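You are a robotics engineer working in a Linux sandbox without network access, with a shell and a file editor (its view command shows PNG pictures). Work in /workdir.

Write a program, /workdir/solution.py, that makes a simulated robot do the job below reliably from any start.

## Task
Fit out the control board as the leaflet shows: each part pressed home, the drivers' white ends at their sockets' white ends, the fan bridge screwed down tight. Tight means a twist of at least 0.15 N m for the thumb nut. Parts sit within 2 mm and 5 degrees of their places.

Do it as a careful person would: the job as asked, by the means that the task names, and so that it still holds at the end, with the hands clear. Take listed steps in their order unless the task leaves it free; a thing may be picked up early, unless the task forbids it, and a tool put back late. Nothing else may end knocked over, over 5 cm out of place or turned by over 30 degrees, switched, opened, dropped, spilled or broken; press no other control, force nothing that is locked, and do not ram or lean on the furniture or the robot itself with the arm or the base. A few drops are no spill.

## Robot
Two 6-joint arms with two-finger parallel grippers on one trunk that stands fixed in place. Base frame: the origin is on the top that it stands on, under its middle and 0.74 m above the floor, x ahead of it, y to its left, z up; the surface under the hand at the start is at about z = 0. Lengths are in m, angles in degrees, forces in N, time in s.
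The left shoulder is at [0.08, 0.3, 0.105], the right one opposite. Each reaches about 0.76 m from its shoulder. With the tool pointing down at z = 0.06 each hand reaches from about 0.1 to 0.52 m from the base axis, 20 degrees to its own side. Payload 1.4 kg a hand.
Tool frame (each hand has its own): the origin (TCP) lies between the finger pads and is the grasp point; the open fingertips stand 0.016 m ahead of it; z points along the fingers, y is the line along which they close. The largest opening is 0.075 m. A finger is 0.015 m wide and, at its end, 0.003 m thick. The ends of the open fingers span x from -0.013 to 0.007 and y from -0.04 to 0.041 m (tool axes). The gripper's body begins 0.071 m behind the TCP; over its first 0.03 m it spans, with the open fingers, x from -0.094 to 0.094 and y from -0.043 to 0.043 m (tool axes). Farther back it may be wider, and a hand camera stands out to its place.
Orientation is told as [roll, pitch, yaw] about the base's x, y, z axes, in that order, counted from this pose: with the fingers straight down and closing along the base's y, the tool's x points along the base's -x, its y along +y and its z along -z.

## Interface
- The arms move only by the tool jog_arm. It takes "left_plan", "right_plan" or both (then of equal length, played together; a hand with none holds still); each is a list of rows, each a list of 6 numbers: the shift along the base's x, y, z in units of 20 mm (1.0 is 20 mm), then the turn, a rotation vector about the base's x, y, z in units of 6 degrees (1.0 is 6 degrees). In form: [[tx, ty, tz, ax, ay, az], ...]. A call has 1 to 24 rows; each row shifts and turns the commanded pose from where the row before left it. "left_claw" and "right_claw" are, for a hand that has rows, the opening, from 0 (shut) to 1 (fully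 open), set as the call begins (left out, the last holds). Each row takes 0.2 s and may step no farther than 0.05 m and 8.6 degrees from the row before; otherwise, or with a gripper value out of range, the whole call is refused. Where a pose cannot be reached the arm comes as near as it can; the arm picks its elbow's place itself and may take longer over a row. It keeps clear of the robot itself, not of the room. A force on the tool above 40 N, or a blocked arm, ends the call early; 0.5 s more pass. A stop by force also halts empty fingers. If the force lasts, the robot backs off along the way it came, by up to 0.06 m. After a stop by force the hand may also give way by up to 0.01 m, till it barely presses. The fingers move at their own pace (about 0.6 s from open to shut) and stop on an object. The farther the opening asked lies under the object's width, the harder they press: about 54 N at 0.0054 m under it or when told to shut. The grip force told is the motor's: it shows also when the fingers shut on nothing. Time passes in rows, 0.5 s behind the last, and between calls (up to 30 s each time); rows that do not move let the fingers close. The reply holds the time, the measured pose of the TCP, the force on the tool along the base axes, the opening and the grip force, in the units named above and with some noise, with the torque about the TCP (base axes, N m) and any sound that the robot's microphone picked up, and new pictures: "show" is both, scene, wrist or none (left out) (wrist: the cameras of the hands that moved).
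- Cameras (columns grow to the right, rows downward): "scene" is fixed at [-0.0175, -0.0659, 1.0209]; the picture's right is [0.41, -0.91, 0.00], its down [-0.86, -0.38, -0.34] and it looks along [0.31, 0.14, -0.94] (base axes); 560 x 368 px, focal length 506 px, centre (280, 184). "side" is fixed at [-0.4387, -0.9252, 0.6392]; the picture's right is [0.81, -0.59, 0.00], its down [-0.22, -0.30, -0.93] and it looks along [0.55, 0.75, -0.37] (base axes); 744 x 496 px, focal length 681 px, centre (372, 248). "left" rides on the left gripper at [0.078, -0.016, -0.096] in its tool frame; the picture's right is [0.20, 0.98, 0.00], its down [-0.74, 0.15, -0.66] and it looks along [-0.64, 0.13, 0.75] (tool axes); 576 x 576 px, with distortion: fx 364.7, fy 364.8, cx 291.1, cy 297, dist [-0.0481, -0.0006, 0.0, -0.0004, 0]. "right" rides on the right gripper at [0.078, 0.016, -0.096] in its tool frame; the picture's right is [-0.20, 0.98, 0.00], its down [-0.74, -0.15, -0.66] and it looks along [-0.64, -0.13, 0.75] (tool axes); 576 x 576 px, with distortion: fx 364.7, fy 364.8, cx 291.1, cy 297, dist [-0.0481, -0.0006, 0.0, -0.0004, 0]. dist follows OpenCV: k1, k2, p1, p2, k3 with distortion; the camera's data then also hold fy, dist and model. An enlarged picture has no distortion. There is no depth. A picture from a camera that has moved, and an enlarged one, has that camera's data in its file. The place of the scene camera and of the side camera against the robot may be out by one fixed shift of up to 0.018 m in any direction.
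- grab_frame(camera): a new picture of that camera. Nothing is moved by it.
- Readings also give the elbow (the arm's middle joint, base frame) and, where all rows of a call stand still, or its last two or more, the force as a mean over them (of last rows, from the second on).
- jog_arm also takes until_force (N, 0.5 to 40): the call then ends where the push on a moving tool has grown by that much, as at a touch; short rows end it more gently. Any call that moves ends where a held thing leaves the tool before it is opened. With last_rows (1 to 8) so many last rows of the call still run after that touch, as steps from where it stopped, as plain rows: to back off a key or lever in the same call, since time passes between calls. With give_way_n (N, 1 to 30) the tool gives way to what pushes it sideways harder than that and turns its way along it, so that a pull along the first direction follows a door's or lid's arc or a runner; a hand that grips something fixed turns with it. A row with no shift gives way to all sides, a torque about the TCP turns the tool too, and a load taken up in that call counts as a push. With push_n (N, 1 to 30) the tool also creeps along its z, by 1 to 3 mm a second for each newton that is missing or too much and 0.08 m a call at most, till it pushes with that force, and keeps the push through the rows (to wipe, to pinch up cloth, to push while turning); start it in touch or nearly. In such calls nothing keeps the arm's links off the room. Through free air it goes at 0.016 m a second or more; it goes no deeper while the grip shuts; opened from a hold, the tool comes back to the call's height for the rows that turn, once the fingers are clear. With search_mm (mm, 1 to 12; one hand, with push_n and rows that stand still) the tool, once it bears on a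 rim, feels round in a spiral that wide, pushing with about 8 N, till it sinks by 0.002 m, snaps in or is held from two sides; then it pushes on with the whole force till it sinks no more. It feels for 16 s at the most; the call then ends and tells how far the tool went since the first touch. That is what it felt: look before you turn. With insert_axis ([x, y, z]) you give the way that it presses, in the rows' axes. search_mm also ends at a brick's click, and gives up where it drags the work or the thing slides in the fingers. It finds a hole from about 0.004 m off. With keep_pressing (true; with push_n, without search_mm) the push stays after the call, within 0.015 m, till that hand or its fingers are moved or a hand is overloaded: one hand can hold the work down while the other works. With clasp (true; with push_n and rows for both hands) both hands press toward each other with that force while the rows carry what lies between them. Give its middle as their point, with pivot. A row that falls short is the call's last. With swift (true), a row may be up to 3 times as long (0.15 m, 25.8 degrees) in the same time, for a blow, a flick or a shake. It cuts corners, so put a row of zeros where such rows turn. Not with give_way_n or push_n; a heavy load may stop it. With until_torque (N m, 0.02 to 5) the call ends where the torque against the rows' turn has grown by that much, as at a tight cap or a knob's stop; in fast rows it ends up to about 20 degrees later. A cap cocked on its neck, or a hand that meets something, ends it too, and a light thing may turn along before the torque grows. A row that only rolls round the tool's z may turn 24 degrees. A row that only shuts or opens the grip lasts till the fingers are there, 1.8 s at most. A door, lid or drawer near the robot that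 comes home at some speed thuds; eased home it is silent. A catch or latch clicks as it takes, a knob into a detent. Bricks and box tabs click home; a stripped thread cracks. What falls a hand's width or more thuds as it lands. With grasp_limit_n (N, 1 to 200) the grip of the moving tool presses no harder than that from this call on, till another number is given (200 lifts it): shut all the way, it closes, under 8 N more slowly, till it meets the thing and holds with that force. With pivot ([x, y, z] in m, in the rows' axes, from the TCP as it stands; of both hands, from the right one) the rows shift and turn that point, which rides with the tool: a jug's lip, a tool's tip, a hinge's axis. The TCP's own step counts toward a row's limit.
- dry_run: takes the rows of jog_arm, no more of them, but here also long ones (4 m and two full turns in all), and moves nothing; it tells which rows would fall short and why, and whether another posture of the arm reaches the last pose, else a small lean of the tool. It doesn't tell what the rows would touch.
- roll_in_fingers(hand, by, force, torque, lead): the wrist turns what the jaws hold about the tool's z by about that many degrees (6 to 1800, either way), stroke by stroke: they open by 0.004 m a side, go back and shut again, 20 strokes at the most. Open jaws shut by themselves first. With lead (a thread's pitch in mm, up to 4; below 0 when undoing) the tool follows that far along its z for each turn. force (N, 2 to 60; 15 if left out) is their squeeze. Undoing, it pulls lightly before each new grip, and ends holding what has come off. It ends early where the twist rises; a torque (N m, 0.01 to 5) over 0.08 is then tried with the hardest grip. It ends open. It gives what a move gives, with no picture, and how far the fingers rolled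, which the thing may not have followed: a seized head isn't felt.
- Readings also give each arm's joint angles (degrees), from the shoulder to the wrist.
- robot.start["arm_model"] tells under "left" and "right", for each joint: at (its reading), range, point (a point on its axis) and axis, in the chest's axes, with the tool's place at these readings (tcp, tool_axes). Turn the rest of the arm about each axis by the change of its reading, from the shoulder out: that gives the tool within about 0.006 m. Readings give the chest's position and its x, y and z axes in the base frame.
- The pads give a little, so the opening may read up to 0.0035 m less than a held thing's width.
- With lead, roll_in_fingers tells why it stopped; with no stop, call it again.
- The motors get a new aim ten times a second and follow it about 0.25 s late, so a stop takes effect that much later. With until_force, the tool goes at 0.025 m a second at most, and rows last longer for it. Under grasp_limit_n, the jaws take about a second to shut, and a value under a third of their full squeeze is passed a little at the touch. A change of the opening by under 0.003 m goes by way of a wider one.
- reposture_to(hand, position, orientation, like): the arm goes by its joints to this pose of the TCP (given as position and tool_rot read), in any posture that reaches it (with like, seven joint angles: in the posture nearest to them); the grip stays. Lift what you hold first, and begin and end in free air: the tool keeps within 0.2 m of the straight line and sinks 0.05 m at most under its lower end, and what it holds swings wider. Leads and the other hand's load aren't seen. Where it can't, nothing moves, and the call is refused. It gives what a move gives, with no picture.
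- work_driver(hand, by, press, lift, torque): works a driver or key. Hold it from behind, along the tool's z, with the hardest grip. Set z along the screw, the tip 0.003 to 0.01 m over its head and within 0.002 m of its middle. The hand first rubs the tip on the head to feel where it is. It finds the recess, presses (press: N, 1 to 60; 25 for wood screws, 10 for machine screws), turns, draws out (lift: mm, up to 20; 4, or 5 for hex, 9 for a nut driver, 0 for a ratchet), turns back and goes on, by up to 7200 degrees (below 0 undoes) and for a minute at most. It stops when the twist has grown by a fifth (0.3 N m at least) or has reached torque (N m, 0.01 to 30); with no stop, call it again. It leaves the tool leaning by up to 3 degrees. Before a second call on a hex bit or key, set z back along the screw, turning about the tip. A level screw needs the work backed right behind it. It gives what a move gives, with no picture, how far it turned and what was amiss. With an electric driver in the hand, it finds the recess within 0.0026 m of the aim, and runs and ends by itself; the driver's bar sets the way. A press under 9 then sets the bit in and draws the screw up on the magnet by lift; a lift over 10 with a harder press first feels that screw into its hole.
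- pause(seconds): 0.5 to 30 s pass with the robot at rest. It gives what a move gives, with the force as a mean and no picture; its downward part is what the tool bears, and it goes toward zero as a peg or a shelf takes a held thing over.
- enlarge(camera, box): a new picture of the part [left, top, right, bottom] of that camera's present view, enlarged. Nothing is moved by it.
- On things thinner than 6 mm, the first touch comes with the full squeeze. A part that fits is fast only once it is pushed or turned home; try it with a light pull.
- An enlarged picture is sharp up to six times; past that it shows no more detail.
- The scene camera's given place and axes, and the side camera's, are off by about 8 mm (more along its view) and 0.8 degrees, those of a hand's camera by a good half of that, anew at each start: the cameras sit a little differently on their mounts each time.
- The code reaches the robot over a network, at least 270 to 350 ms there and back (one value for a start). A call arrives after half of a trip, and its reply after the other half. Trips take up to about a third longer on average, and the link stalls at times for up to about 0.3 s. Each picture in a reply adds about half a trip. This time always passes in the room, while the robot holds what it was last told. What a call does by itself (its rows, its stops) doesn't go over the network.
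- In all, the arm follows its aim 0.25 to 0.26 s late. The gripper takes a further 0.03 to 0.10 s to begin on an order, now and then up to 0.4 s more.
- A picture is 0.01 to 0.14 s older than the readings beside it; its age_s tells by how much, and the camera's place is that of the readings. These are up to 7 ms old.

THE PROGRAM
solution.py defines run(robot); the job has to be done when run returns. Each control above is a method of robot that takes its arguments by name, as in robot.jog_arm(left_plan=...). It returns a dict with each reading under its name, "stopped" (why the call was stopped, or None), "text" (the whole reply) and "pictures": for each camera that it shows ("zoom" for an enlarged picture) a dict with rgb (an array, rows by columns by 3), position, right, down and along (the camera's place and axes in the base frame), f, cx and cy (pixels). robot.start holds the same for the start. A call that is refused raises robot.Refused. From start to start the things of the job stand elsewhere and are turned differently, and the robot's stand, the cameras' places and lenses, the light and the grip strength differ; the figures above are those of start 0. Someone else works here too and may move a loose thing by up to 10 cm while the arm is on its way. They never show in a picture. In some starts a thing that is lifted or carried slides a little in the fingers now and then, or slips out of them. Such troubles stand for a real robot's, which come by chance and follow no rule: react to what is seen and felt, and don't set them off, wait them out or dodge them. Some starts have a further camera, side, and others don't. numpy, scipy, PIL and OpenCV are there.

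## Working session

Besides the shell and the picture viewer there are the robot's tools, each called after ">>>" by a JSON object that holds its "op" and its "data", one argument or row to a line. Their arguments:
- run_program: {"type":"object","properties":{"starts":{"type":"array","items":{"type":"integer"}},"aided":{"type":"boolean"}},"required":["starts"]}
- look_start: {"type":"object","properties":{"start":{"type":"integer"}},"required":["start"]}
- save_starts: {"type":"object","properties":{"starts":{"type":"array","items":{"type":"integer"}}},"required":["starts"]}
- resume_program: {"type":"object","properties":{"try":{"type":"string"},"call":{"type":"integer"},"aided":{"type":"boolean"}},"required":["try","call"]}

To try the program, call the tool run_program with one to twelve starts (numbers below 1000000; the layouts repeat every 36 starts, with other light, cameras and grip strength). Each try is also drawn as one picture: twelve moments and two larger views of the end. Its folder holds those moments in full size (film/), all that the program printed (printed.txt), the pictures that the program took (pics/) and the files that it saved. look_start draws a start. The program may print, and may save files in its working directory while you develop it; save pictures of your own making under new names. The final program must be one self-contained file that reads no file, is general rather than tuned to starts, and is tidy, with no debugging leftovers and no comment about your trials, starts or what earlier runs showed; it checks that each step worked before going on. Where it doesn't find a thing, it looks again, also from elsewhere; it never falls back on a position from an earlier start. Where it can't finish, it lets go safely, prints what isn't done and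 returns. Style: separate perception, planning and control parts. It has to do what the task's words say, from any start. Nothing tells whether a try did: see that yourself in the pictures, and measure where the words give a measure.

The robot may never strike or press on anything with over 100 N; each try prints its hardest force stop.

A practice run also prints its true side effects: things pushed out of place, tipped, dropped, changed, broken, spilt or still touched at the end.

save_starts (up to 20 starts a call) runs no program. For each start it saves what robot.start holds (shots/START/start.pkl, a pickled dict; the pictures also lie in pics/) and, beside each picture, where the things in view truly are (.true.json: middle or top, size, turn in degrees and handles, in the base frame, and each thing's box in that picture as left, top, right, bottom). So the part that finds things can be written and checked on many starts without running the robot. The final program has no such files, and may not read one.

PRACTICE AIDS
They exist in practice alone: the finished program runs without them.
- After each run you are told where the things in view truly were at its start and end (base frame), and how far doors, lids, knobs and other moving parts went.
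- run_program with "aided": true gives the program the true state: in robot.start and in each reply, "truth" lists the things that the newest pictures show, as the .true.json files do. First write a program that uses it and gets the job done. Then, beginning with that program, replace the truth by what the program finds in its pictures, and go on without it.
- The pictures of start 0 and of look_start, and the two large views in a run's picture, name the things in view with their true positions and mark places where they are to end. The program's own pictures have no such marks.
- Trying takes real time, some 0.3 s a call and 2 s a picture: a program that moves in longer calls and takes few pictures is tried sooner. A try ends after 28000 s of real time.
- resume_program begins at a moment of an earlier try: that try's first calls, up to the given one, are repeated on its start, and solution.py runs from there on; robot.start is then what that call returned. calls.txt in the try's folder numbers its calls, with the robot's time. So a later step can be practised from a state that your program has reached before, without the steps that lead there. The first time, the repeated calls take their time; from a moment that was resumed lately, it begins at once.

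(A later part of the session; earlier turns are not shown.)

```bash
cd /workdir; cat src/20_models.py src/45_parts.py
```

```text
# ======================================================================================
# Models of the things
# ======================================================================================
# A part's frame has its origin in the plane on which it sits when home, z up, -y to the front.
# The board's frame has its origin on the printed face, x to the right and y to the back.

MATERIALS = {  # colour, rank of brightness
    "ground": ((100, 103, 110), 2), "black": ((45, 45, 47), 1), "slot": ((12, 12, 12), -1),
    "white": ((225, 225, 218), 4), "metal": ((185, 187, 190), 3), "brass": ((170, 130, 45), 2),
    "blue": ((30, 75, 175), 2), "gold": ((200, 135, 30), 2), "sky": ((40, 125, 205), 2),
    "red": ((210, 35, 35), 2), "yellow": ((230, 170, 25), 3), "green": ((60, 150, 75), 3),
    "orange": ((230, 110, 30), 3), "pcb": ((25, 105, 55), 2), "tan": ((200, 150, 90), 3),
    "pink": ((232, 150, 165), 3),
}
MATERIAL_INDEX = {name: i for i, name in enumerate(MATERIALS)}
HUES = unit(np.array([colour for colour, _ in MATERIALS.values()], float))
SHADE_RANK = np.array([rank for _, rank in MATERIALS.values()])

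BOARD_HEIGHT = 15.6
DRIVER_X, PLUG_X, FUSE_X, RELAY_X, POST_X = (-45, -15, 15, 45), (-68, -36), (-3, 30), 66, (-76, 76)
BACK_ROW, FRONT_ROW = 30, -28
POST_TOP, STUD_TOP, PLATE = 31, 43, 4


def blade(middle, width, length, bevel=1.0):
    half = width / 2
    side = [(half, 0), (half, bevel - length), (half - 0.8 * bevel, -length)]
    return [(middle + u, v) for u, v in side] + [(middle - u, v) for u, v in side[::-1]]


def lettering(lines, level, width):
    """Strokes of print along polylines."""
    strokes = []
    for line in lines:
        for a, b in zip(np.array(line[:-1]), np.array(line[1:])):
            aside = unit(b - a)[::-1] * [width / 2, -width / 2]
            strokes.append(marking([a - aside, b - aside, b + aside, a + aside], 2, level, 1, "black", fine=True))
    return strokes


def driver_solids(colour):
    solids = [block(0, 0, 15.2, 20.4, 0, 2.45, "black"), block(0, 0, 15.2, 20.4, 2.45, 4.05, colour),
              block(0, -8.05, 15.2, 4.3, 4.05, 9, "white", radius=0.3), block(0, 2.3, 14, 14.6, 4.05, 7, colour)]
    solids += [block((k - 2.5) * 2.55, 2.3, 1.25, 14.6, 7, 17, colour, fine=0 < k < 5) for k in range(6)]
    return solids + [block(x, (k - 3.5) * 2.54, 0.75, 0.75, -6, 0, "brass", fine=0 < k < 7)
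                     for x in (-6.35, 6.35) for k in range(8)]


def plug_solids():
    solids = [block(0, 0, 17.1, 11.9, 0, 15, "green", radius=0.5)]
    solids += [Solid(blade(x, width, 7.9), 1, -3.45, 3.45, "green") for x, width in ((-3.66, 6.5), (4.38, 4.5))]
    for x in (-3.8, 3.8):
        solids += [marking(rectangle(x, 1, 4.55, 5.1), 2, 15, 1, "black"),
                   Solid(circle(x, 9.05, 4.3), 1, -5.95, -6.45, "metal"),
                   marking(rectangle(x, 9.05, 4.1, 0.8), 1, -6.45, -1, "black", fine=True)]
    return solids


def relay_solids():
    two = np.array([(-4.55, 2.4), (-4.1, 3.0), (-3.3, 3.0), (-2.85, 2.3), (-4.6, 0.25), (-2.45, 0.25)])
    nought = circle(-1.0, -2.65, 2.0, 8, 22.5) * [0.92, 1.5] + [-0.1, 1.32]
    text = [two + [0, 1.05], two + [0, -4.3], np.r_[nought, nought[:1]],
            [(-0.4, 1.05), (-0.4, 4.3), (-2.0, 1.95), (0.35, 1.95)], [(2.1, 4.35), (3.35, 1.1), (4.6, 4.35)],
            [(2.1, -4.3), (3.35, -1.0), (4.6, -4.3)], [(2.6, -3.2), (4.1, -3.2)]]
    return ([block(0, 0, 22.6, 15.2, 0, 25.1, "yellow", radius=0.9)] + lettering(text, 25.2, 0.6)
            + [Solid(blade(0, 6.4, 9, 1.2), 0, x - 0.4, x + 0.4, "metal") for x in (-8, 2.4, 7.4)])


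def fuse_solids(colour):
    solids = [block(0, 0, 18.55, 4.2, 0, 10.3, colour, radius=0.4), block(0, 0, 19.1, 4.9, 10.3, 12.4, colour, radius=0.4)]
    return solids + [Solid(blade(x, 5.3, 6.5), 1, -0.35, 0.35, "metal") for x in (-4.65, 4.65)]


def nut_solids():
    return [Solid(circle(0, 0, 11.6, 24), 2, 0, 10.4, "metal"), Solid(circle(0, 0, 22.9, 32), 2, 10.4, 21.2, "metal"),
            marking(circle(0, 0, 21.1, 32), 2, 22, 1, "white"), marking(circle(0, 0, 5.9), 2, 22.03, 1, "black")]


def bridge_solids():
    solids = [block(0, 0, 172, 44.2, 0, PLATE + 0.2, "orange", radius=0.5)]
    for side in (-1, 1):
        x = 24 * side
        solids += [marking(circle(76 * side, 0, 6.6), 2, PLATE + 0.2, 1, "black"), block(x, 0, 39.7, 39.7, PLATE, 14, "black"),
                   marking(circle(x, 0, 17.1, 24), 2, 14, 1, "white")]
        solids += [marking(circle(x + a, b, 4.5, 12), 2, 14.3, 1, "metal", fine=True) for a in (-16, 16) for b in (-16, 16)]
    return solids


def board_solids():
    def socket(x, y, width, depth, height, material, holes, inside="slot"):
        return [block(x, y, width, depth, 0, height, material)] + [
            marking(rectangle(x + at, y, *size), 2, height, 1, inside, fine=True) for at, *size in holes]

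    solids = [block(0, 3, 180, 114.6, -1.6, 0, "pcb"), block(0, 3, 196, 124, -BOARD_HEIGHT, 6 - BOARD_HEIGHT, "pcb", radius=2)]
    for x in DRIVER_X:
        solids += socket(x, BACK_ROW, 18.9, 24, 8.5, "black", [(-6.35, 3.1, 20.85), (6.35, 3.1, 20.85)])
        solids += [block(x, BACK_ROW - 13.27, 18.9, 2.55, 0, 8.45, "white"), Solid(circle(x, 54, 6.35), 2, 0, 7.5, "metal", radius=0.4)]
    for x in PLUG_X:
        solids += socket(x, FRONT_ROW, 18.9, 12.9, 10, "green", [(-3.66, 8.6, 9.1), (4.44, 6.6, 9.1)], "pcb")
    for x in FUSE_X:
        solids += socket(x, FRONT_ROW, 21.3, 7.3, 10, "black", [(-4.65, 7.7, 3.3), (4.65, 7.7, 3.3)])
    solids += socket(RELAY_X, FRONT_ROW, 24.1, 16.9, 11, "black", [(x, 3.3, 8.9) for x in (-8, 2.4, 7.4)])
    for x in POST_X:
        solids += [Solid(circle(x, BACK_ROW, 10, 6, 30), 2, 0, POST_TOP, "brass"),
                   Solid(circle(x, BACK_ROW, 5.05), 2, POST_TOP, STUD_TOP - 1.1, "metal"),
                   marking(circle(x, BACK_ROW, 3.1), 2, STUD_TOP, 1, "white"), marking(circle(np.sign(x) * 94.1, 3, 6), 2, -8, 1, "metal")]
        solids += [marking(circle(np.sign(x) * 85, y, 5), 2, 1.6, 1, "metal") for y in (-49, 55)]
    for first, count in ((-80, 11), (32, 9)):
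        for k, y in itertools.product(range(count), (0, -9)):
            solids += [block(first + 6 * k, y, 3.4, 1.7, 0, 0.63, "metal", fine=True),
                       marking(rectangle(first + 6 * k, y, 2.14, 1.7), 2, 0.63, 1, "tan" if y and k % 2 == 0 else "black", fine=True)]
    return solids + [block(0, -3, 14, 14, 0, 1.3, "black"), block(0, -3, 17, 12.2, 0, 0.6, "metal"),
                     block(0, -3, 12.2, 17, 0, 0.6, "metal"), block(18.1, -3, 10.3, 4, 0, 2.9, "metal", radius=1)]


def stand_solids():
    solids = [block(0, 0, 140, 96, 0, 5, "metal", radius=1)]
    for x, y, width, depth, top in ((-46, 24, 27, 16.5, 16), (0, 24, 24.3, 10.3, 13.5), (46, 24, 24.3, 10.3, 13.5),
                                    (-26, -24, 23, 16.5, 15), (26, -24, 23, 16.5, 15)):
        solids += [block(x, y, width, depth, 5, top, "metal"), marking(rectangle(x, y, width - 8, depth - 8), 2, top, 1, "black")]
    return solids


@dataclass(eq=False)
class Kind:
    """A sort of part.

    Each of its `holds` is a pair of faces for the fingers: the heading of the line across them, their
    distance apart, their length, and their lower and upper edges. `pins` is how far the part goes into
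    its place, `turns` are the turns about z that leave it the same, and `rests` the axes that may point
    up when it is set down. One that may only stand upright is only gripped from straight above.
    """
    name: str
    shape: Shape
    colour: str
    holds: tuple
    pins: float
    turns: tuple = (0,)
    rests: tuple = (EZ, EX, -EX, EY, -EY)


BLUE_DRIVER, GOLD_DRIVER = (Kind(f"{colour} driver", Shape(driver_solids(colour)), colour,
                                 ((0, 15.2, 19, 0, 14), (90, 20.4, 15, 0, 9)), 6) for colour in ("blue", "gold"))
BLUE_FUSE, RED_FUSE = (Kind(f"{name} fuse", Shape(fuse_solids(colour)), colour, ((0, 19.1, 4.6, 0, 12.4), (90, 4.9, 18, 0, 12.4)),
                            6.5, (0, 180), (EY, -EY)) for name, colour in (("blue", "sky"), ("red", "red")))
RELAY = Kind("relay", Shape(relay_solids()), "yellow", ((0, 22.6, 14, 0, 25), (90, 15.2, 21, 0, 25)), 9)
PLUG = Kind("plug", Shape(plug_solids()), "green", ((0, 17.1, 11.5, 0, 15), (90, 12.4, 16, 0, 15)), 7.9)
BRIDGE = Kind("fan bridge", Shape(bridge_solids()), "orange", ((90, 44.2, 30, 0, 6),), STUD_TOP - POST_TOP, (0, 180), (EZ,))
NUT = Kind("thumb nut", Shape(nut_solids()), None, ((90, 22.8, 10, 10.5, 21.5),), STUD_TOP - POST_TOP - PLATE,
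           tuple(range(0, 360, 15)), (EZ,))
SMALL_KINDS = (BLUE_DRIVER, GOLD_DRIVER, RELAY, PLUG, BLUE_FUSE, RED_FUSE, NUT)
BOARD, STAND, PAD = Shape(board_solids()), Shape(stand_solids()), Shape([block(0, 0, 124, 96, 0, 5, "pink", radius=1)])

# The leaflet's steps in their order: what goes where on the board.
STEPS = (
    [(f"driver {name}", kind, (x, BACK_ROW, 8.5)) for name, kind, x in
     zip(("X", "Y", "Z", "FEED"), 3 * [BLUE_DRIVER] + [GOLD_DRIVER], DRIVER_X)],
    [("15 A fuse", BLUE_FUSE, (FUSE_X[0], FRONT_ROW, 10)), ("10 A fuse", RED_FUSE, (FUSE_X[1], FRONT_ROW, 10))],
    [("relay", RELAY, (RELAY_X, FRONT_ROW, 11))] + [(f"{name} plug", PLUG, (x, FRONT_ROW, 10)) for name, x in zip(("BED", "HEAD"), PLUG_X)],
    [("fan bridge", BRIDGE, (0, BACK_ROW, POST_TOP))],
    [(f"{name} nut", NUT, (x, BACK_ROW, POST_TOP + PLATE)) for name, x in zip(("left", "right"), POST_X)],
)

# Sections of a finger in the tool's frame: z, back and front x, inner and outer y beyond half the opening.
FINGER = np.array([(16, -6.1, 4.5, 0, 1.8), (14.5, -6.3, 6.2, 0, 2.65), (3.15, -16.9, 5.7, 0.1, 5.06),
                   (-10.7, -28.8, 5.8, 0.75, 7.44), (-27, -44.1, 7.4, 1.8, 12.2), (-47, -76, 7.3, 3.0, 20.5),
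                   (-52, -94, 7.3, 3.2, 21.8), (-69, -94, 7.3, 3.2, 21.8)])
FULL_OPENING = 75.0


@lru_cache(maxsize=None)
def gripper_shape(opening):
    solids = [block(-44, 0, 100, 90, -90, -69, "black")]
    for side in (-1, 1):
        sections = [[(x, side * (opening / 2 + y)) for x, y in ((back, inner), (front, inner), (front, outer), (back, outer))]
                    for _, back, front, inner, outer in FINGER]
        solids += [Solid(sections[i], 2, FINGER[i, 0], FINGER[i + 1, 0], "black", ending=sections[i + 1]) for i in range(len(FINGER) - 1)]
    return Shape(solids)


# ======================================================================================
# Perception: the parts and what else lies about
# ======================================================================================

@dataclass(eq=False)
class Part:
    """A part as last seen; `covariance` tells how sure its pose is."""
    kind: Kind
    pose: np.ndarray
    covariance: np.ndarray
    home: bool = False
    setbacks: int = 0

    @property
    def middle(self):
        return apply(self.pose, self.kind.shape.centre)

    @property
    def corners(self):
        return apply(self.pose, self.kind.shape.corners)


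@dataclass
class Sighting:
    """A part fitted to pictures, the evidence for it, and the least share of its edges that they show."""
    part: Part
    evidence: float
    support: float


def like_poses(kind, where):
    return np.array([where @ pose(rotation=rot(EZ * turn)) for turn in kind.turns])


def offset_from(kind, where, wanted):
    """How a part's pose differs from a wanted one, whichever way round it may be: shift and turn."""
    return min((difference(where, each) for each in like_poses(kind, wanted)), key=lambda step: np.linalg.norm(step[3:]))


def loosened(covariance, shift, turn):
    return covariance + np.linalg.inv(belief(shift, turn))


def rotations_of(kind):
    ups = kind.rests if len(kind.rests) == 1 else (EZ, -EZ, EX, -EX, EY, -EY)
    span = kind.turns[1] if len(kind.turns) > 1 else 360
    step = min(15, 260 / kind.shape.reach)
    return [rot(EZ * heading) @ rot_between(up, EZ) for up in ups
            for heading in np.arange(0, span if up[2] else 360, step)]


def fit_in_views(views, kind, start, reach=2.5):
    """Fits a part in several views (view, blockers) in turn."""
    where, covariance, evidence, support = start, np.linalg.inv(belief(8, 8)), 0.0, []
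    for view, blockers in views:
        fit = fit_shape(view, kind.shape, where, np.linalg.inv(covariance), reach * max(1, kind.shape.reach / 35), blockers)
        where, covariance = fit.pose, loosened(np.linalg.inv(fit.information), 0.8, 0.5)
        evidence += fit.evidence + COLOUR_WEIGHT * colour_evidence(view, kind, where, blockers)
        support.append(fit.support)
    return Sighting(Part(kind, where, covariance), evidence, min(support))


def identify(views, kinds, centre, radius=12.0):
    """The parts of these kinds that may lie round a point, the likeliest first."""
    found = []
    for kind, first in itertools.product(kinds, range(len(views))[-2:]):
        ordered = views[first:] + views[:first]
        view, blockers = ordered[0]
        starts = search_shape(view, kind.shape, kind.colour, centre, rotations_of(kind), radius, blockers, keep=6)
        found += [fit_in_views(ordered, kind, start) for start in starts]
    if found:
        best = max(found, key=lambda sighting: sighting.evidence).part
        turned = [rot(axis * 180) for axis in np.eye(3)] if len(best.kind.rests) > 1 else []
        middle = pose(best.kind.shape.centre)
        found += [fit_in_views(views, best.kind, best.pose @ middle @ pose(rotation=turn) @ inv(middle)) for turn in turned]
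    return sorted(found, key=lambda sighting: -sighting.evidence)


def lead_of(sightings):
    """By how much evidence the first sighting beats the best that is turned otherwise."""
    best = sightings[0]
    rivals = [other.evidence for other in sightings
              if np.linalg.norm(offset_from(best.part.kind, other.part.pose, best.part.pose)[3:]) > 30]
    return best.evidence - max(rivals, default=0.0)


def track(view, kind, expected, prior, blockers, radius=9.0):
    """Fits a part that is about where it is expected, and searches round there if it fits badly."""
    fit = fit_shape(view, kind.shape, expected, prior, 3.0, blockers)
    if fit.support < 0.65:
        rotations = [rot(turn) @ expected[:3, :3] for turn in (np.zeros(3), *(10 * np.eye(3)), *(-10 * np.eye(3)))]
        for start in search_shape(view, kind.shape, kind.colour, apply(expected, kind.shape.centre), rotations, radius, blockers):
            other = fit_shape(view, kind.shape, start, prior / 6, 2.5, blockers, expected=expected)
            fit = other if other.evidence > fit.evidence + 10 else fit
    return fit
```

```bash
cd /workdir; cat src/50_space.py src/55_grasps.py
```

```text
# ======================================================================================
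# Planning: free space, routes and viewpoints
# ======================================================================================

DOWN = np.diag([-1.0, 1.0, -1.0])


def box_between(where, lo, hi):
    """A box is the pose of its middle and its half sizes."""
    return where @ pose((np.asarray(lo) + hi) / 2), (np.asarray(hi, float) - lo) / 2


def bounding_boxes(shape, where):
    return [box_between(where, shape.lo.min(0), shape.hi.max(0))]


def solid_boxes(shape, where):
    return [box_between(where, lo, hi) for lo, hi in zip(shape.lo, shape.hi) if hi[2] - lo[2] > 1.5]


def box_blockers(boxes):
    return [(Shape([block(0, 0, 2 * half[0], 2 * half[1], -half[2], half[2], "black")]), where) for where, half in boxes]


def box_gaps(points, radii, boxes, within):
    """For each set of spheres, the least distance to each box (`within` at most)."""
    gaps = np.full((len(points), len(boxes)), float(within))
    flat = points.reshape(-1, 3)
    owner, radii = np.repeat(np.arange(len(points)), points.shape[1]), np.tile(radii, len(points))
    low = np.flatnonzero(flat[:, 2] - radii < 50 + within)
    sets = [(flat[rows], owner[rows], radii[rows], flat[rows].T.copy()) for rows in (low, slice(None))]
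    for k, (where, half) in enumerate(boxes):
        middle, extent = where[:3, 3], np.abs(where[:3, :3]) @ half + within
        spots, owners, sizes, axes = sets[int(middle[2] + extent[2] > 50 + within)]
        near = np.flatnonzero(np.abs(axes[0] - middle[0]) < extent[0] + sizes)
        near = near[(np.abs(spots[near, 1:] - middle[1:]) < extent[1:] + sizes[near, None]).all(1)]
        beyond = np.abs((spots[near] - middle) @ where[:3, :3]) - half
        distance = np.linalg.norm(np.maximum(beyond, 0), axis=1) + np.minimum(beyond.max(1), 0)
        np.minimum.at(gaps[:, k], owners[near], distance - sizes[near])
    return gaps


def finger_points(opening, shut_to):
    """Points on the outer faces of the open fingers and on the edges of their inner faces when shut."""
    points = []
    for z in (16, 14.5, 11, 7, 3, -2, -8, -15, -23, -32, -41, -52, -69):
        back, front, inner, outer = (np.interp(-z, -FINGER[:, 0], column) for column in FINGER.T[1:])
        across = np.linspace(back, front, int((front - back) / (3.5 + 0.14 * (16 - z))) + 2)
        for side in (-1, 1):
            points += [(x, side * (opening / 2 + outer), z) for x in across]
            points += [(x, side * (shut_to / 2 + inner), z) for x in (back, front)]
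    return points


class Reach:
    """Where one arm can go, and how close it then comes to the things around; it shuns joints that gave trouble."""

    def __init__(self, model, terrain):
        self.model, self.kinematics, self.terrain, self.shunned = model, model.kinematics, terrain, []
        self.side = np.sign(self.kinematics.base[1])

    def hand(self, opening, shut_to=None, load=None):
        """Spheres in the tool's frame that cover the hand, and a load (shape, pose) in it."""
        points = finger_points(opening, opening if shut_to is None else shut_to)
        points += [(x, y, z) for x in (-94, -69, -44, -19, 6) for y in (-45, -22, 0, 22, 45) for z in (-69, -90)]
        points += list(apply(self.model.told_mount, list(itertools.product((-11, 0, 11), (-11, 0, 11), (0, -14, -28)))))
        points = np.array(points)
        radii = 0.03 * np.maximum(np.linalg.norm(points - (0, 0, 10), axis=1) - 20, 0)
        extra = [(-44, 0, -115, 34), (-44, 0, -140, 34), (10, 0, -135, 10), (35, 0, -128, 10), (60, 0, -120, 10)]
        if load is not None:
            shape, where = load
            lo, hi = shape.lo.min(0), shape.hi.max(0)
            grid = itertools.product(*(np.linspace(a, b, int((b - a) / 14) + 2) for a, b in zip(lo, hi)))
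            extra += [(*point, 0.5) for point in apply(where, list(grid))]
        return np.r_[np.c_[points, radii], extra]

    def limbs(self, tools):
        return apply(self.model.foot, self.kinematics.limbs(inv(self.model.foot) @ tools))

    def gaps(self, tools, hand, boxes, within):
        """Distances of hand and arm to each box, the terrain, the arm itself and the table, for a stack of tool poses."""
        points = np.einsum("kij,nj->kni", tools[:, :3, :3], hand[:, :3]) + tools[:, None, :3, 3]
        limbs = self.limbs(tools)
        forearm = [limbs[:, 1] + share * (limbs[:, 2] - limbs[:, 1]) for share in (0.3, 0.55, 0.8)]
        arm = np.concatenate([limbs[:, 1:], np.stack(forearm, 1)], 1)
        spheres, radii = np.concatenate([points, arm], 1), np.r_[hand[:, 3], 50, 46, 40, 42, 36, 36, 36]
        table = (spheres[..., 2] - radii).min(1)
        upper = limbs[:, 1] - limbs[:, 0]
        from_shoulder = points[:, ::4] - limbs[:, :1]
        share = np.clip(np.einsum("kni,ki->kn", from_shoulder, upper) / self.kinematics.upper ** 2, 0, 1)
        own = (np.linalg.norm(from_shoulder - share[..., None] * upper[:, None], axis=2) - hand[::4, 3] - 38).min(1)
        terrain = (self.terrain.gaps(spheres) - radii).min(1)
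        return np.minimum(np.c_[box_gaps(spheres, radii, boxes, within), terrain, own, table], within)

    def joint_costs(self, tools):
        joints = self.model.rough_joints(tools)
        margin = self.kinematics.margin(joints)
        shunned = sum(7.0 * (np.abs(joints - q).max(-1) < 12) for q in self.shunned)
        return np.where(margin > 2.5, (np.maximum(9 - margin, 0) / 6) ** 2 + shunned, np.inf)

    def costs(self, tools, hand, boxes, comfort=6.0, table=True):
        """How awkward each tool pose is: 0 in open space, infinite where it can't be had."""
        costs = self.joint_costs(tools)
        for rows in np.array_split(np.flatnonzero(np.isfinite(costs)), np.isfinite(costs).sum() // 400 + 1):
            if len(rows):
                gaps = self.gaps(tools[rows], hand, boxes, comfort)[:, :None if table else -1]
                costs[rows] += np.where(gaps.min(1) > 0.2, 2 * np.sum((1 - gaps / comfort) ** 2, axis=1), np.inf)
        return costs

    def limb_boxes(self, q, girth):
        limbs = self.limbs(self.model.tool(q))
        return [box_between(pose(a, rot_between(EZ, b - a)), np.full(3, -girth), girth + EZ * np.linalg.norm(b - a))
                for a, b in zip(limbs[:-1], limbs[1:])]

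    def bulk(self, q):
        """Boxes round the arm as it stands, for the other arm to keep clear of."""
        tool = self.model.tool(q)
        hand = [box_between(tool, (-100, -65, -150), (15, 65, 16)), box_between(tool, (0, -40, -140), (115, 40, -80))]
        return hand + self.limb_boxes(q, 45)

    def lifted(self, q, shift):
        """Joints with the tool shifted, as nearly as the arm can."""
        moved = self.kinematics.joints(shifted(self.kinematics.forward(q), shift))
        return np.clip(q if np.isnan(moved).any() else moved, *(self.kinematics.range + (1.5, -1.5)).T)

    def ways(self, start, goal, hand):
        """Ways from joints to joints: straight, then raised and drawn in more and more, then by detours."""
        steps = int(max(np.abs(goal - start).max() / 6, 2)) + 1
        swell = np.sin(np.linspace(0, np.pi, steps))[:, None]
        chance = np.random.default_rng(0)
        plain = [(np.zeros(6), *option) for option in sorted(itertools.product((0, 50, 110), (0, 48, 66, 100, 160)), key=sum)]
        detours = [(chance.normal(0, 8 + k / 4, 6), 0, 66) for k in range(60)]
        for bulge, inward, level in plain + detours:
            way = [start]
            for q, share in zip(np.linspace(start, goal, steps) + swell * bulge, np.minimum(2 * swell, 1)):
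                tool = self.model.tool(q)
                lowest = (apply(tool, hand[:, :3])[:, 2] - hand[:, 3]).min()
                outward = unit((tool[:3, 3] - self.kinematics.base) * (1, 1, 0))
                way.append(self.lifted(q, EZ * max(level - lowest, 0) - outward * inward * share))
            yield np.array(way + [goal])

    def route(self, start, goal, hand, boxes, margin=14.0):
        """The first way that keeps the margin, or else the clearest that will do."""
        best = (4 - margin, None)
        for way in self.ways(start, goal, hand):
            tools = np.array([self.model.tool(q) for q in resample(way, self.kinematics, 0.35)])
            gaps = self.gaps(tools, hand, boxes, margin).min(1)
            run = np.r_[0, np.cumsum(np.linalg.norm(np.diff(tools[:, :3, 3], axis=0), axis=1))]
            wanted = np.minimum(margin, np.minimum(gaps[0] + 0.2 * run, gaps[-1] + 0.2 * (run[-1] - run)) - 1)
            slack = np.nan_to_num(gaps - wanted, nan=-99).min()
            if slack >= 0:
                return way
            best = max(best, (slack, way), key=lambda option: option[0])
        return best[1]

    def viewpoints(self, target, distances, boxes, margin=20.0, sight=(0.0, -0.33, 1.0)):
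        """Tool poses from which the camera has a free sight of a point, and the directions of sight."""
        turns = itertools.product(range(-40, 50, 10), (-30, -15, 0, 15, 30), range(-180, 180, 20))
        rotations = Rotation.from_euler("yxz", list(turns), degrees=True).as_matrix() @ DOWN
        ray = self.model.mount[:3, :3] @ unit(np.array(sight))
        rotations = rotations[(rotations @ ray)[:, 2] < -0.6]
        tools = np.tile(np.eye(4), (len(distances), len(rotations), 1, 1))
        tools[..., :3, :3] = rotations
        for row, distance in zip(tools, distances):
            row[:, :3, 3] = target - rotations @ (self.model.mount[:3, 3] + ray * distance)
        tools = tools.reshape(-1, 4, 4)
        tools = tools[self.joint_costs(tools) < 0.3]
        tools = tools[self.gaps(tools, self.hand(FULL_OPENING)[::2], boxes, margin).min(1) >= margin]
        sights = tools[:, :3, :3] @ ray
        along = target - sights[:, None] * np.arange(24, min(distances), 10)[:, None]
        apart = box_gaps(target[None, None], np.zeros(1), boxes, 9.0)[0] > 2
        free = (box_gaps(along, np.full(along.shape[1], 8.0), boxes, 1.0)[:, apart] > 0).all(1)
        return tools[free], sights[free]


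def resample(way, kinematics, pace=1.0, ease=False):
    """Joint angles along a way, a row's step apart at most; with `ease`, gentler at both ends."""
    dense = np.concatenate([np.linspace(a, b, int(np.abs(b - a).max() / 2) + 1, endpoint=False)
                            for a, b in zip(way[:-1], way[1:])] + [way[-1:]])
    tools = [kinematics.forward(q) for q in dense]
    sizes = [max(np.divide(pose_gap(a, b), (40, 7.5)).max(), 1e-6) for a, b in zip(tools[:-1], tools[1:])]
    run = np.r_[0, np.cumsum(np.maximum(sizes, np.abs(np.diff(dense, axis=0)).max(1) / 10))] / pace
    count = int(np.ceil(run[-1])) + 2 * ease
    speeds = np.minimum(1.0, 0.35 * np.minimum(np.arange(count), np.arange(count)[::-1]) + 0.3) if ease else np.ones(count)
    marks = np.r_[0, np.cumsum(speeds)] / speeds.sum() * run[-1]
    return np.column_stack([np.interp(marks, run, column) for column in dense.T])


# ======================================================================================
# Planning: grasps, and setting a part down to grasp it anew
# ======================================================================================

SPARE_OPENING, RELEASE_OPENING = 11.0, 5.0
SET_DOWN_COST = 8.0


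@dataclass
class Grasps:
    """Tool poses in a part's frame; those of one `family` differ by a shift only."""
    poses: np.ndarray
    widths: np.ndarray
    costs: np.ndarray
    family: np.ndarray


@lru_cache(maxsize=None)
def grasps_of(kind):
    rows, upright = [], len(kind.rests) == 1
    leans = [0] if upright else np.arange(-180, 180, 5)
    places = np.array(list(itertools.product([0] if upright else np.arange(-12, 7, 2.0), np.arange(0, 19, 1.0 if upright else 1.5))))
    flips = (0,) if 180 in kind.turns else (0, 180)
    for family, ((heading, width, length, bottom, top), flip, lean) in enumerate(itertools.product(kind.holds, flips, leans)):
        closing = rot(EZ * (heading + flip)) @ EX
        approach = rot(closing * lean) @ -EZ
        R = np.column_stack([np.cross(closing, approach), closing, approach])
        grid = np.array(list(itertools.product(np.linspace(-0.47, 0.47, 15) * length, np.linspace(-0.47, 0.47, 15) * (top - bottom))))
        face = (np.outer(grid[:, 0], np.cross(EZ, closing)) + np.outer(grid[:, 1], EZ)) @ R
        x, z = face[:, 0] + places[:, :1], face[:, 2] + places[:, 1:]
        back, front = (np.interp(-z, -FINGER[:, 0], FINGER[:, k]) for k in (1, 2))
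        on_pad = (z < 15.5) & (z > -6) & (x > back + 0.5) & (x < front - 0.5)
        share = on_pad.mean(1) + 1e-6
        askew = np.abs(on_pad @ grid[:, 0]) / (share * len(grid))
        costs = (45 / (share * length * (top - bottom))) ** 2 + (askew / 4) ** 2 + 2.0 * (1 - share) ** 2
        costs += (min(abs(lean), 60) / 60) ** 2 + ((places[:, 1] - 9) / 14) ** 2
        for k in np.flatnonzero(costs < costs.min() + 2.8):
            origin = EZ * (top + bottom) / 2 - R @ (places[k, 0], 0, places[k, 1])
            rows.append((pose(origin, R), width, costs[k], family))
    return Grasps(*(np.array(column) for column in zip(*rows)))


def grasp_costs(reach, grasps, where, boxes, spare, among=True):
    """The cost of each grasp (or of those among them) on a part that has this pose."""
    costs = np.full(len(grasps.poses), np.inf)
    wanted = among & np.isfinite(floor_costs(grasps, where))
    for width in np.unique(grasps.widths[wanted]):
        rows = np.flatnonzero(wanted & (grasps.widths == width))
        costs[rows] = reach.costs(where @ grasps.poses[rows], reach.hand(width + spare, width), boxes)
    return costs


def floor_costs(grasps, where):
    """The part of each grasp's cost that comes from the table alone, roughly."""
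    corners = np.array([(-6.3, 15.5, 0), (6.2, 15, 0), (-94, -52, 3), (-94, -90, 4), (86, -89, 3), (104, -110, 4)])
    up = (where @ grasps.poses)[:, 2]
    gaps = (up[:, [0, 2]] @ corners[:, :2].T + up[:, 3:] - corners[:, 2]).min(1)
    return np.where(gaps > 0.2, 2 * np.maximum(1 - gaps / 6, 0) ** 2, np.inf)


def resting_pose(kind, spot, up, heading):
    R = rot(EZ * heading) @ rot_between(up, EZ)
    middle = R @ kind.shape.centre
    return pose((spot[0] - middle[0], spot[1] - middle[1], -(kind.shape.corners @ R[2]).min()), R)


@dataclass
class Move:
    """One arm takes a part from the source and leaves it at the target; `cost` counts later moves too."""
    cost: float
    arm: int
    grasp: np.ndarray
    width: float
    spare: float
    source: np.ndarray
    target: np.ndarray
    final: bool


class MovePlanner:
    """Finds the next move of a part toward its place; `boxes` holds the obstacles for each arm."""

    def __init__(self, reaches, kind, boxes, spots, spare):
        self.reaches, self.kind, self.boxes, self.spots, self.spare = reaches, kind, boxes, spots, spare
        self.grasps = grasps_of(kind)

    def best_turns(self, where, cost_of):
        """For each arm and grasp, the least cost over the part's like poses, and the pose that has it."""
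        poses = like_poses(self.kind, where)
        costs = np.array([[cost_of(reach, boxes, each) for reach, boxes in zip(self.reaches, self.boxes)] for each in poses])
        return costs.min(0), poses[costs.argmin(0)]

    def taking(self, where):
        return self.best_turns(where, lambda reach, boxes, each: grasp_costs(reach, self.grasps, each, boxes, self.spare))

    def seating(self, seat):
        def cost_of(reach, boxes, goal):
            home = grasp_costs(reach, self.grasps, goal, boxes, RELEASE_OPENING)
            partly = grasp_costs(reach, self.grasps, shifted(goal, EZ * (self.kind.pins - 4)), boxes, RELEASE_OPENING, np.isinf(home))
            return np.minimum(home, partly + 4)
        return self.best_turns(seat, cost_of)

    def cheapest(self, table, sources, target, final):
        arm, grasp = np.unravel_index(table.argmin(), table.shape)
        return Move(float(table[arm, grasp]) + SET_DOWN_COST * (not final), arm, self.grasps.poses[grasp], self.grasps.widths[grasp],
                    self.spare, sources[arm, grasp], target[arm, grasp] if final else target, final)

    def through(self, values, sources, rests):
        """The cheapest way to each resting pose, given what each arm's grasps have cost so far."""
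        moves = []
        for up in rests:
            poses = np.array([resting_pose(self.kind, spot, up, heading) for spot in self.spots for heading in range(0, 360, 20)])
            costs = np.full((len(poses),) + values.shape, np.inf, np.float32)
            for arm, (reach, boxes) in enumerate(zip(self.reaches, self.boxes)):
                total = values[arm] + self.grasps.costs + floor_costs(self.grasps, poses[0])
                order = np.argsort(total)[:np.isfinite(total).sum()]
                chosen = order[np.unique(self.grasps.family[order], return_index=True)[1]]
                for width in np.unique(self.grasps.widths[chosen]):
                    rows = chosen[self.grasps.widths[chosen] == width]
                    tools = (poses[:, None] @ self.grasps.poses[rows]).reshape(-1, 4, 4)
                    found = reach.costs(tools, reach.hand(width + SPARE_OPENING)[::-3], boxes, comfort=16, table=False)
                    costs[:, arm, rows] = found.reshape(len(poses), -1) + total[rows]
            moves += [self.cheapest(table, sources, where, False) for where, table in zip(poses, costs)]
        return moves

    def aside(self, where):
        """The cheapest move that sets the part down elsewhere, or None."""
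        moves = self.through(*self.taking(where), self.kind.rests) if self.spots else []
        return min((move for move in moves if move.cost < np.inf), key=lambda move: move.cost - 3 * move.target[2, 2], default=None)

    def toward(self, where, seat):
        """The first move of the cheapest plan of up to three moves, or None."""
        taking, sources = self.taking(where)
        seating, goals = self.seating(seat)
        best = self.cheapest(taking + self.grasps.costs + seating, sources, goals, True)
        if best.cost > 1.5 * SET_DOWN_COST and self.spots:
            firsts, lasts = self.through(taking, sources, self.kind.rests), self.through(seating, goals, self.kind.rests)
            onward = [last.cost - SET_DOWN_COST for last in lasts]
            best = min([best] + [replace(first, cost=first.cost + rest) for first, rest in zip(firsts, onward)], key=lambda move: move.cost)
            for first in sorted(firsts, key=lambda move: move.cost)[:30:3]:
                if best.cost > max(first.cost + 1.5 * SET_DOWN_COST, 3.5 * SET_DOWN_COST):
                    seconds = self.through(*self.taking(first.target), self.kind.rests[:1])
                    rest = min(second.cost + rest for second, rest in zip(seconds, onward))
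                    best = min(best, replace(first, cost=first.cost + rest), key=lambda move: move.cost)
        return best if best.cost < np.inf else None


def free_spots(boxes, terrain, near, radius, count=4):
    """Places on the table with most room round them, some way apart, where a part of this radius can lie."""
    grid = np.array(list(itertools.product(range(130, 460, 15), range(-330, 331, 15), [2.0])))
    room = np.minimum(box_gaps(grid[:, None], np.zeros(1), boxes, radius + 90).min(1), terrain.gaps(grid))
    worth = np.where(room > radius + 16, room - 0.1 * np.linalg.norm(grid - near, axis=1), -np.inf)
    spots = []
    while len(spots) < count and worth.max() > -np.inf:
        spots.append(grid[worth.argmax()])
        worth[np.linalg.norm(grid - spots[-1], axis=1) < 85] = -np.inf
    return spots
```

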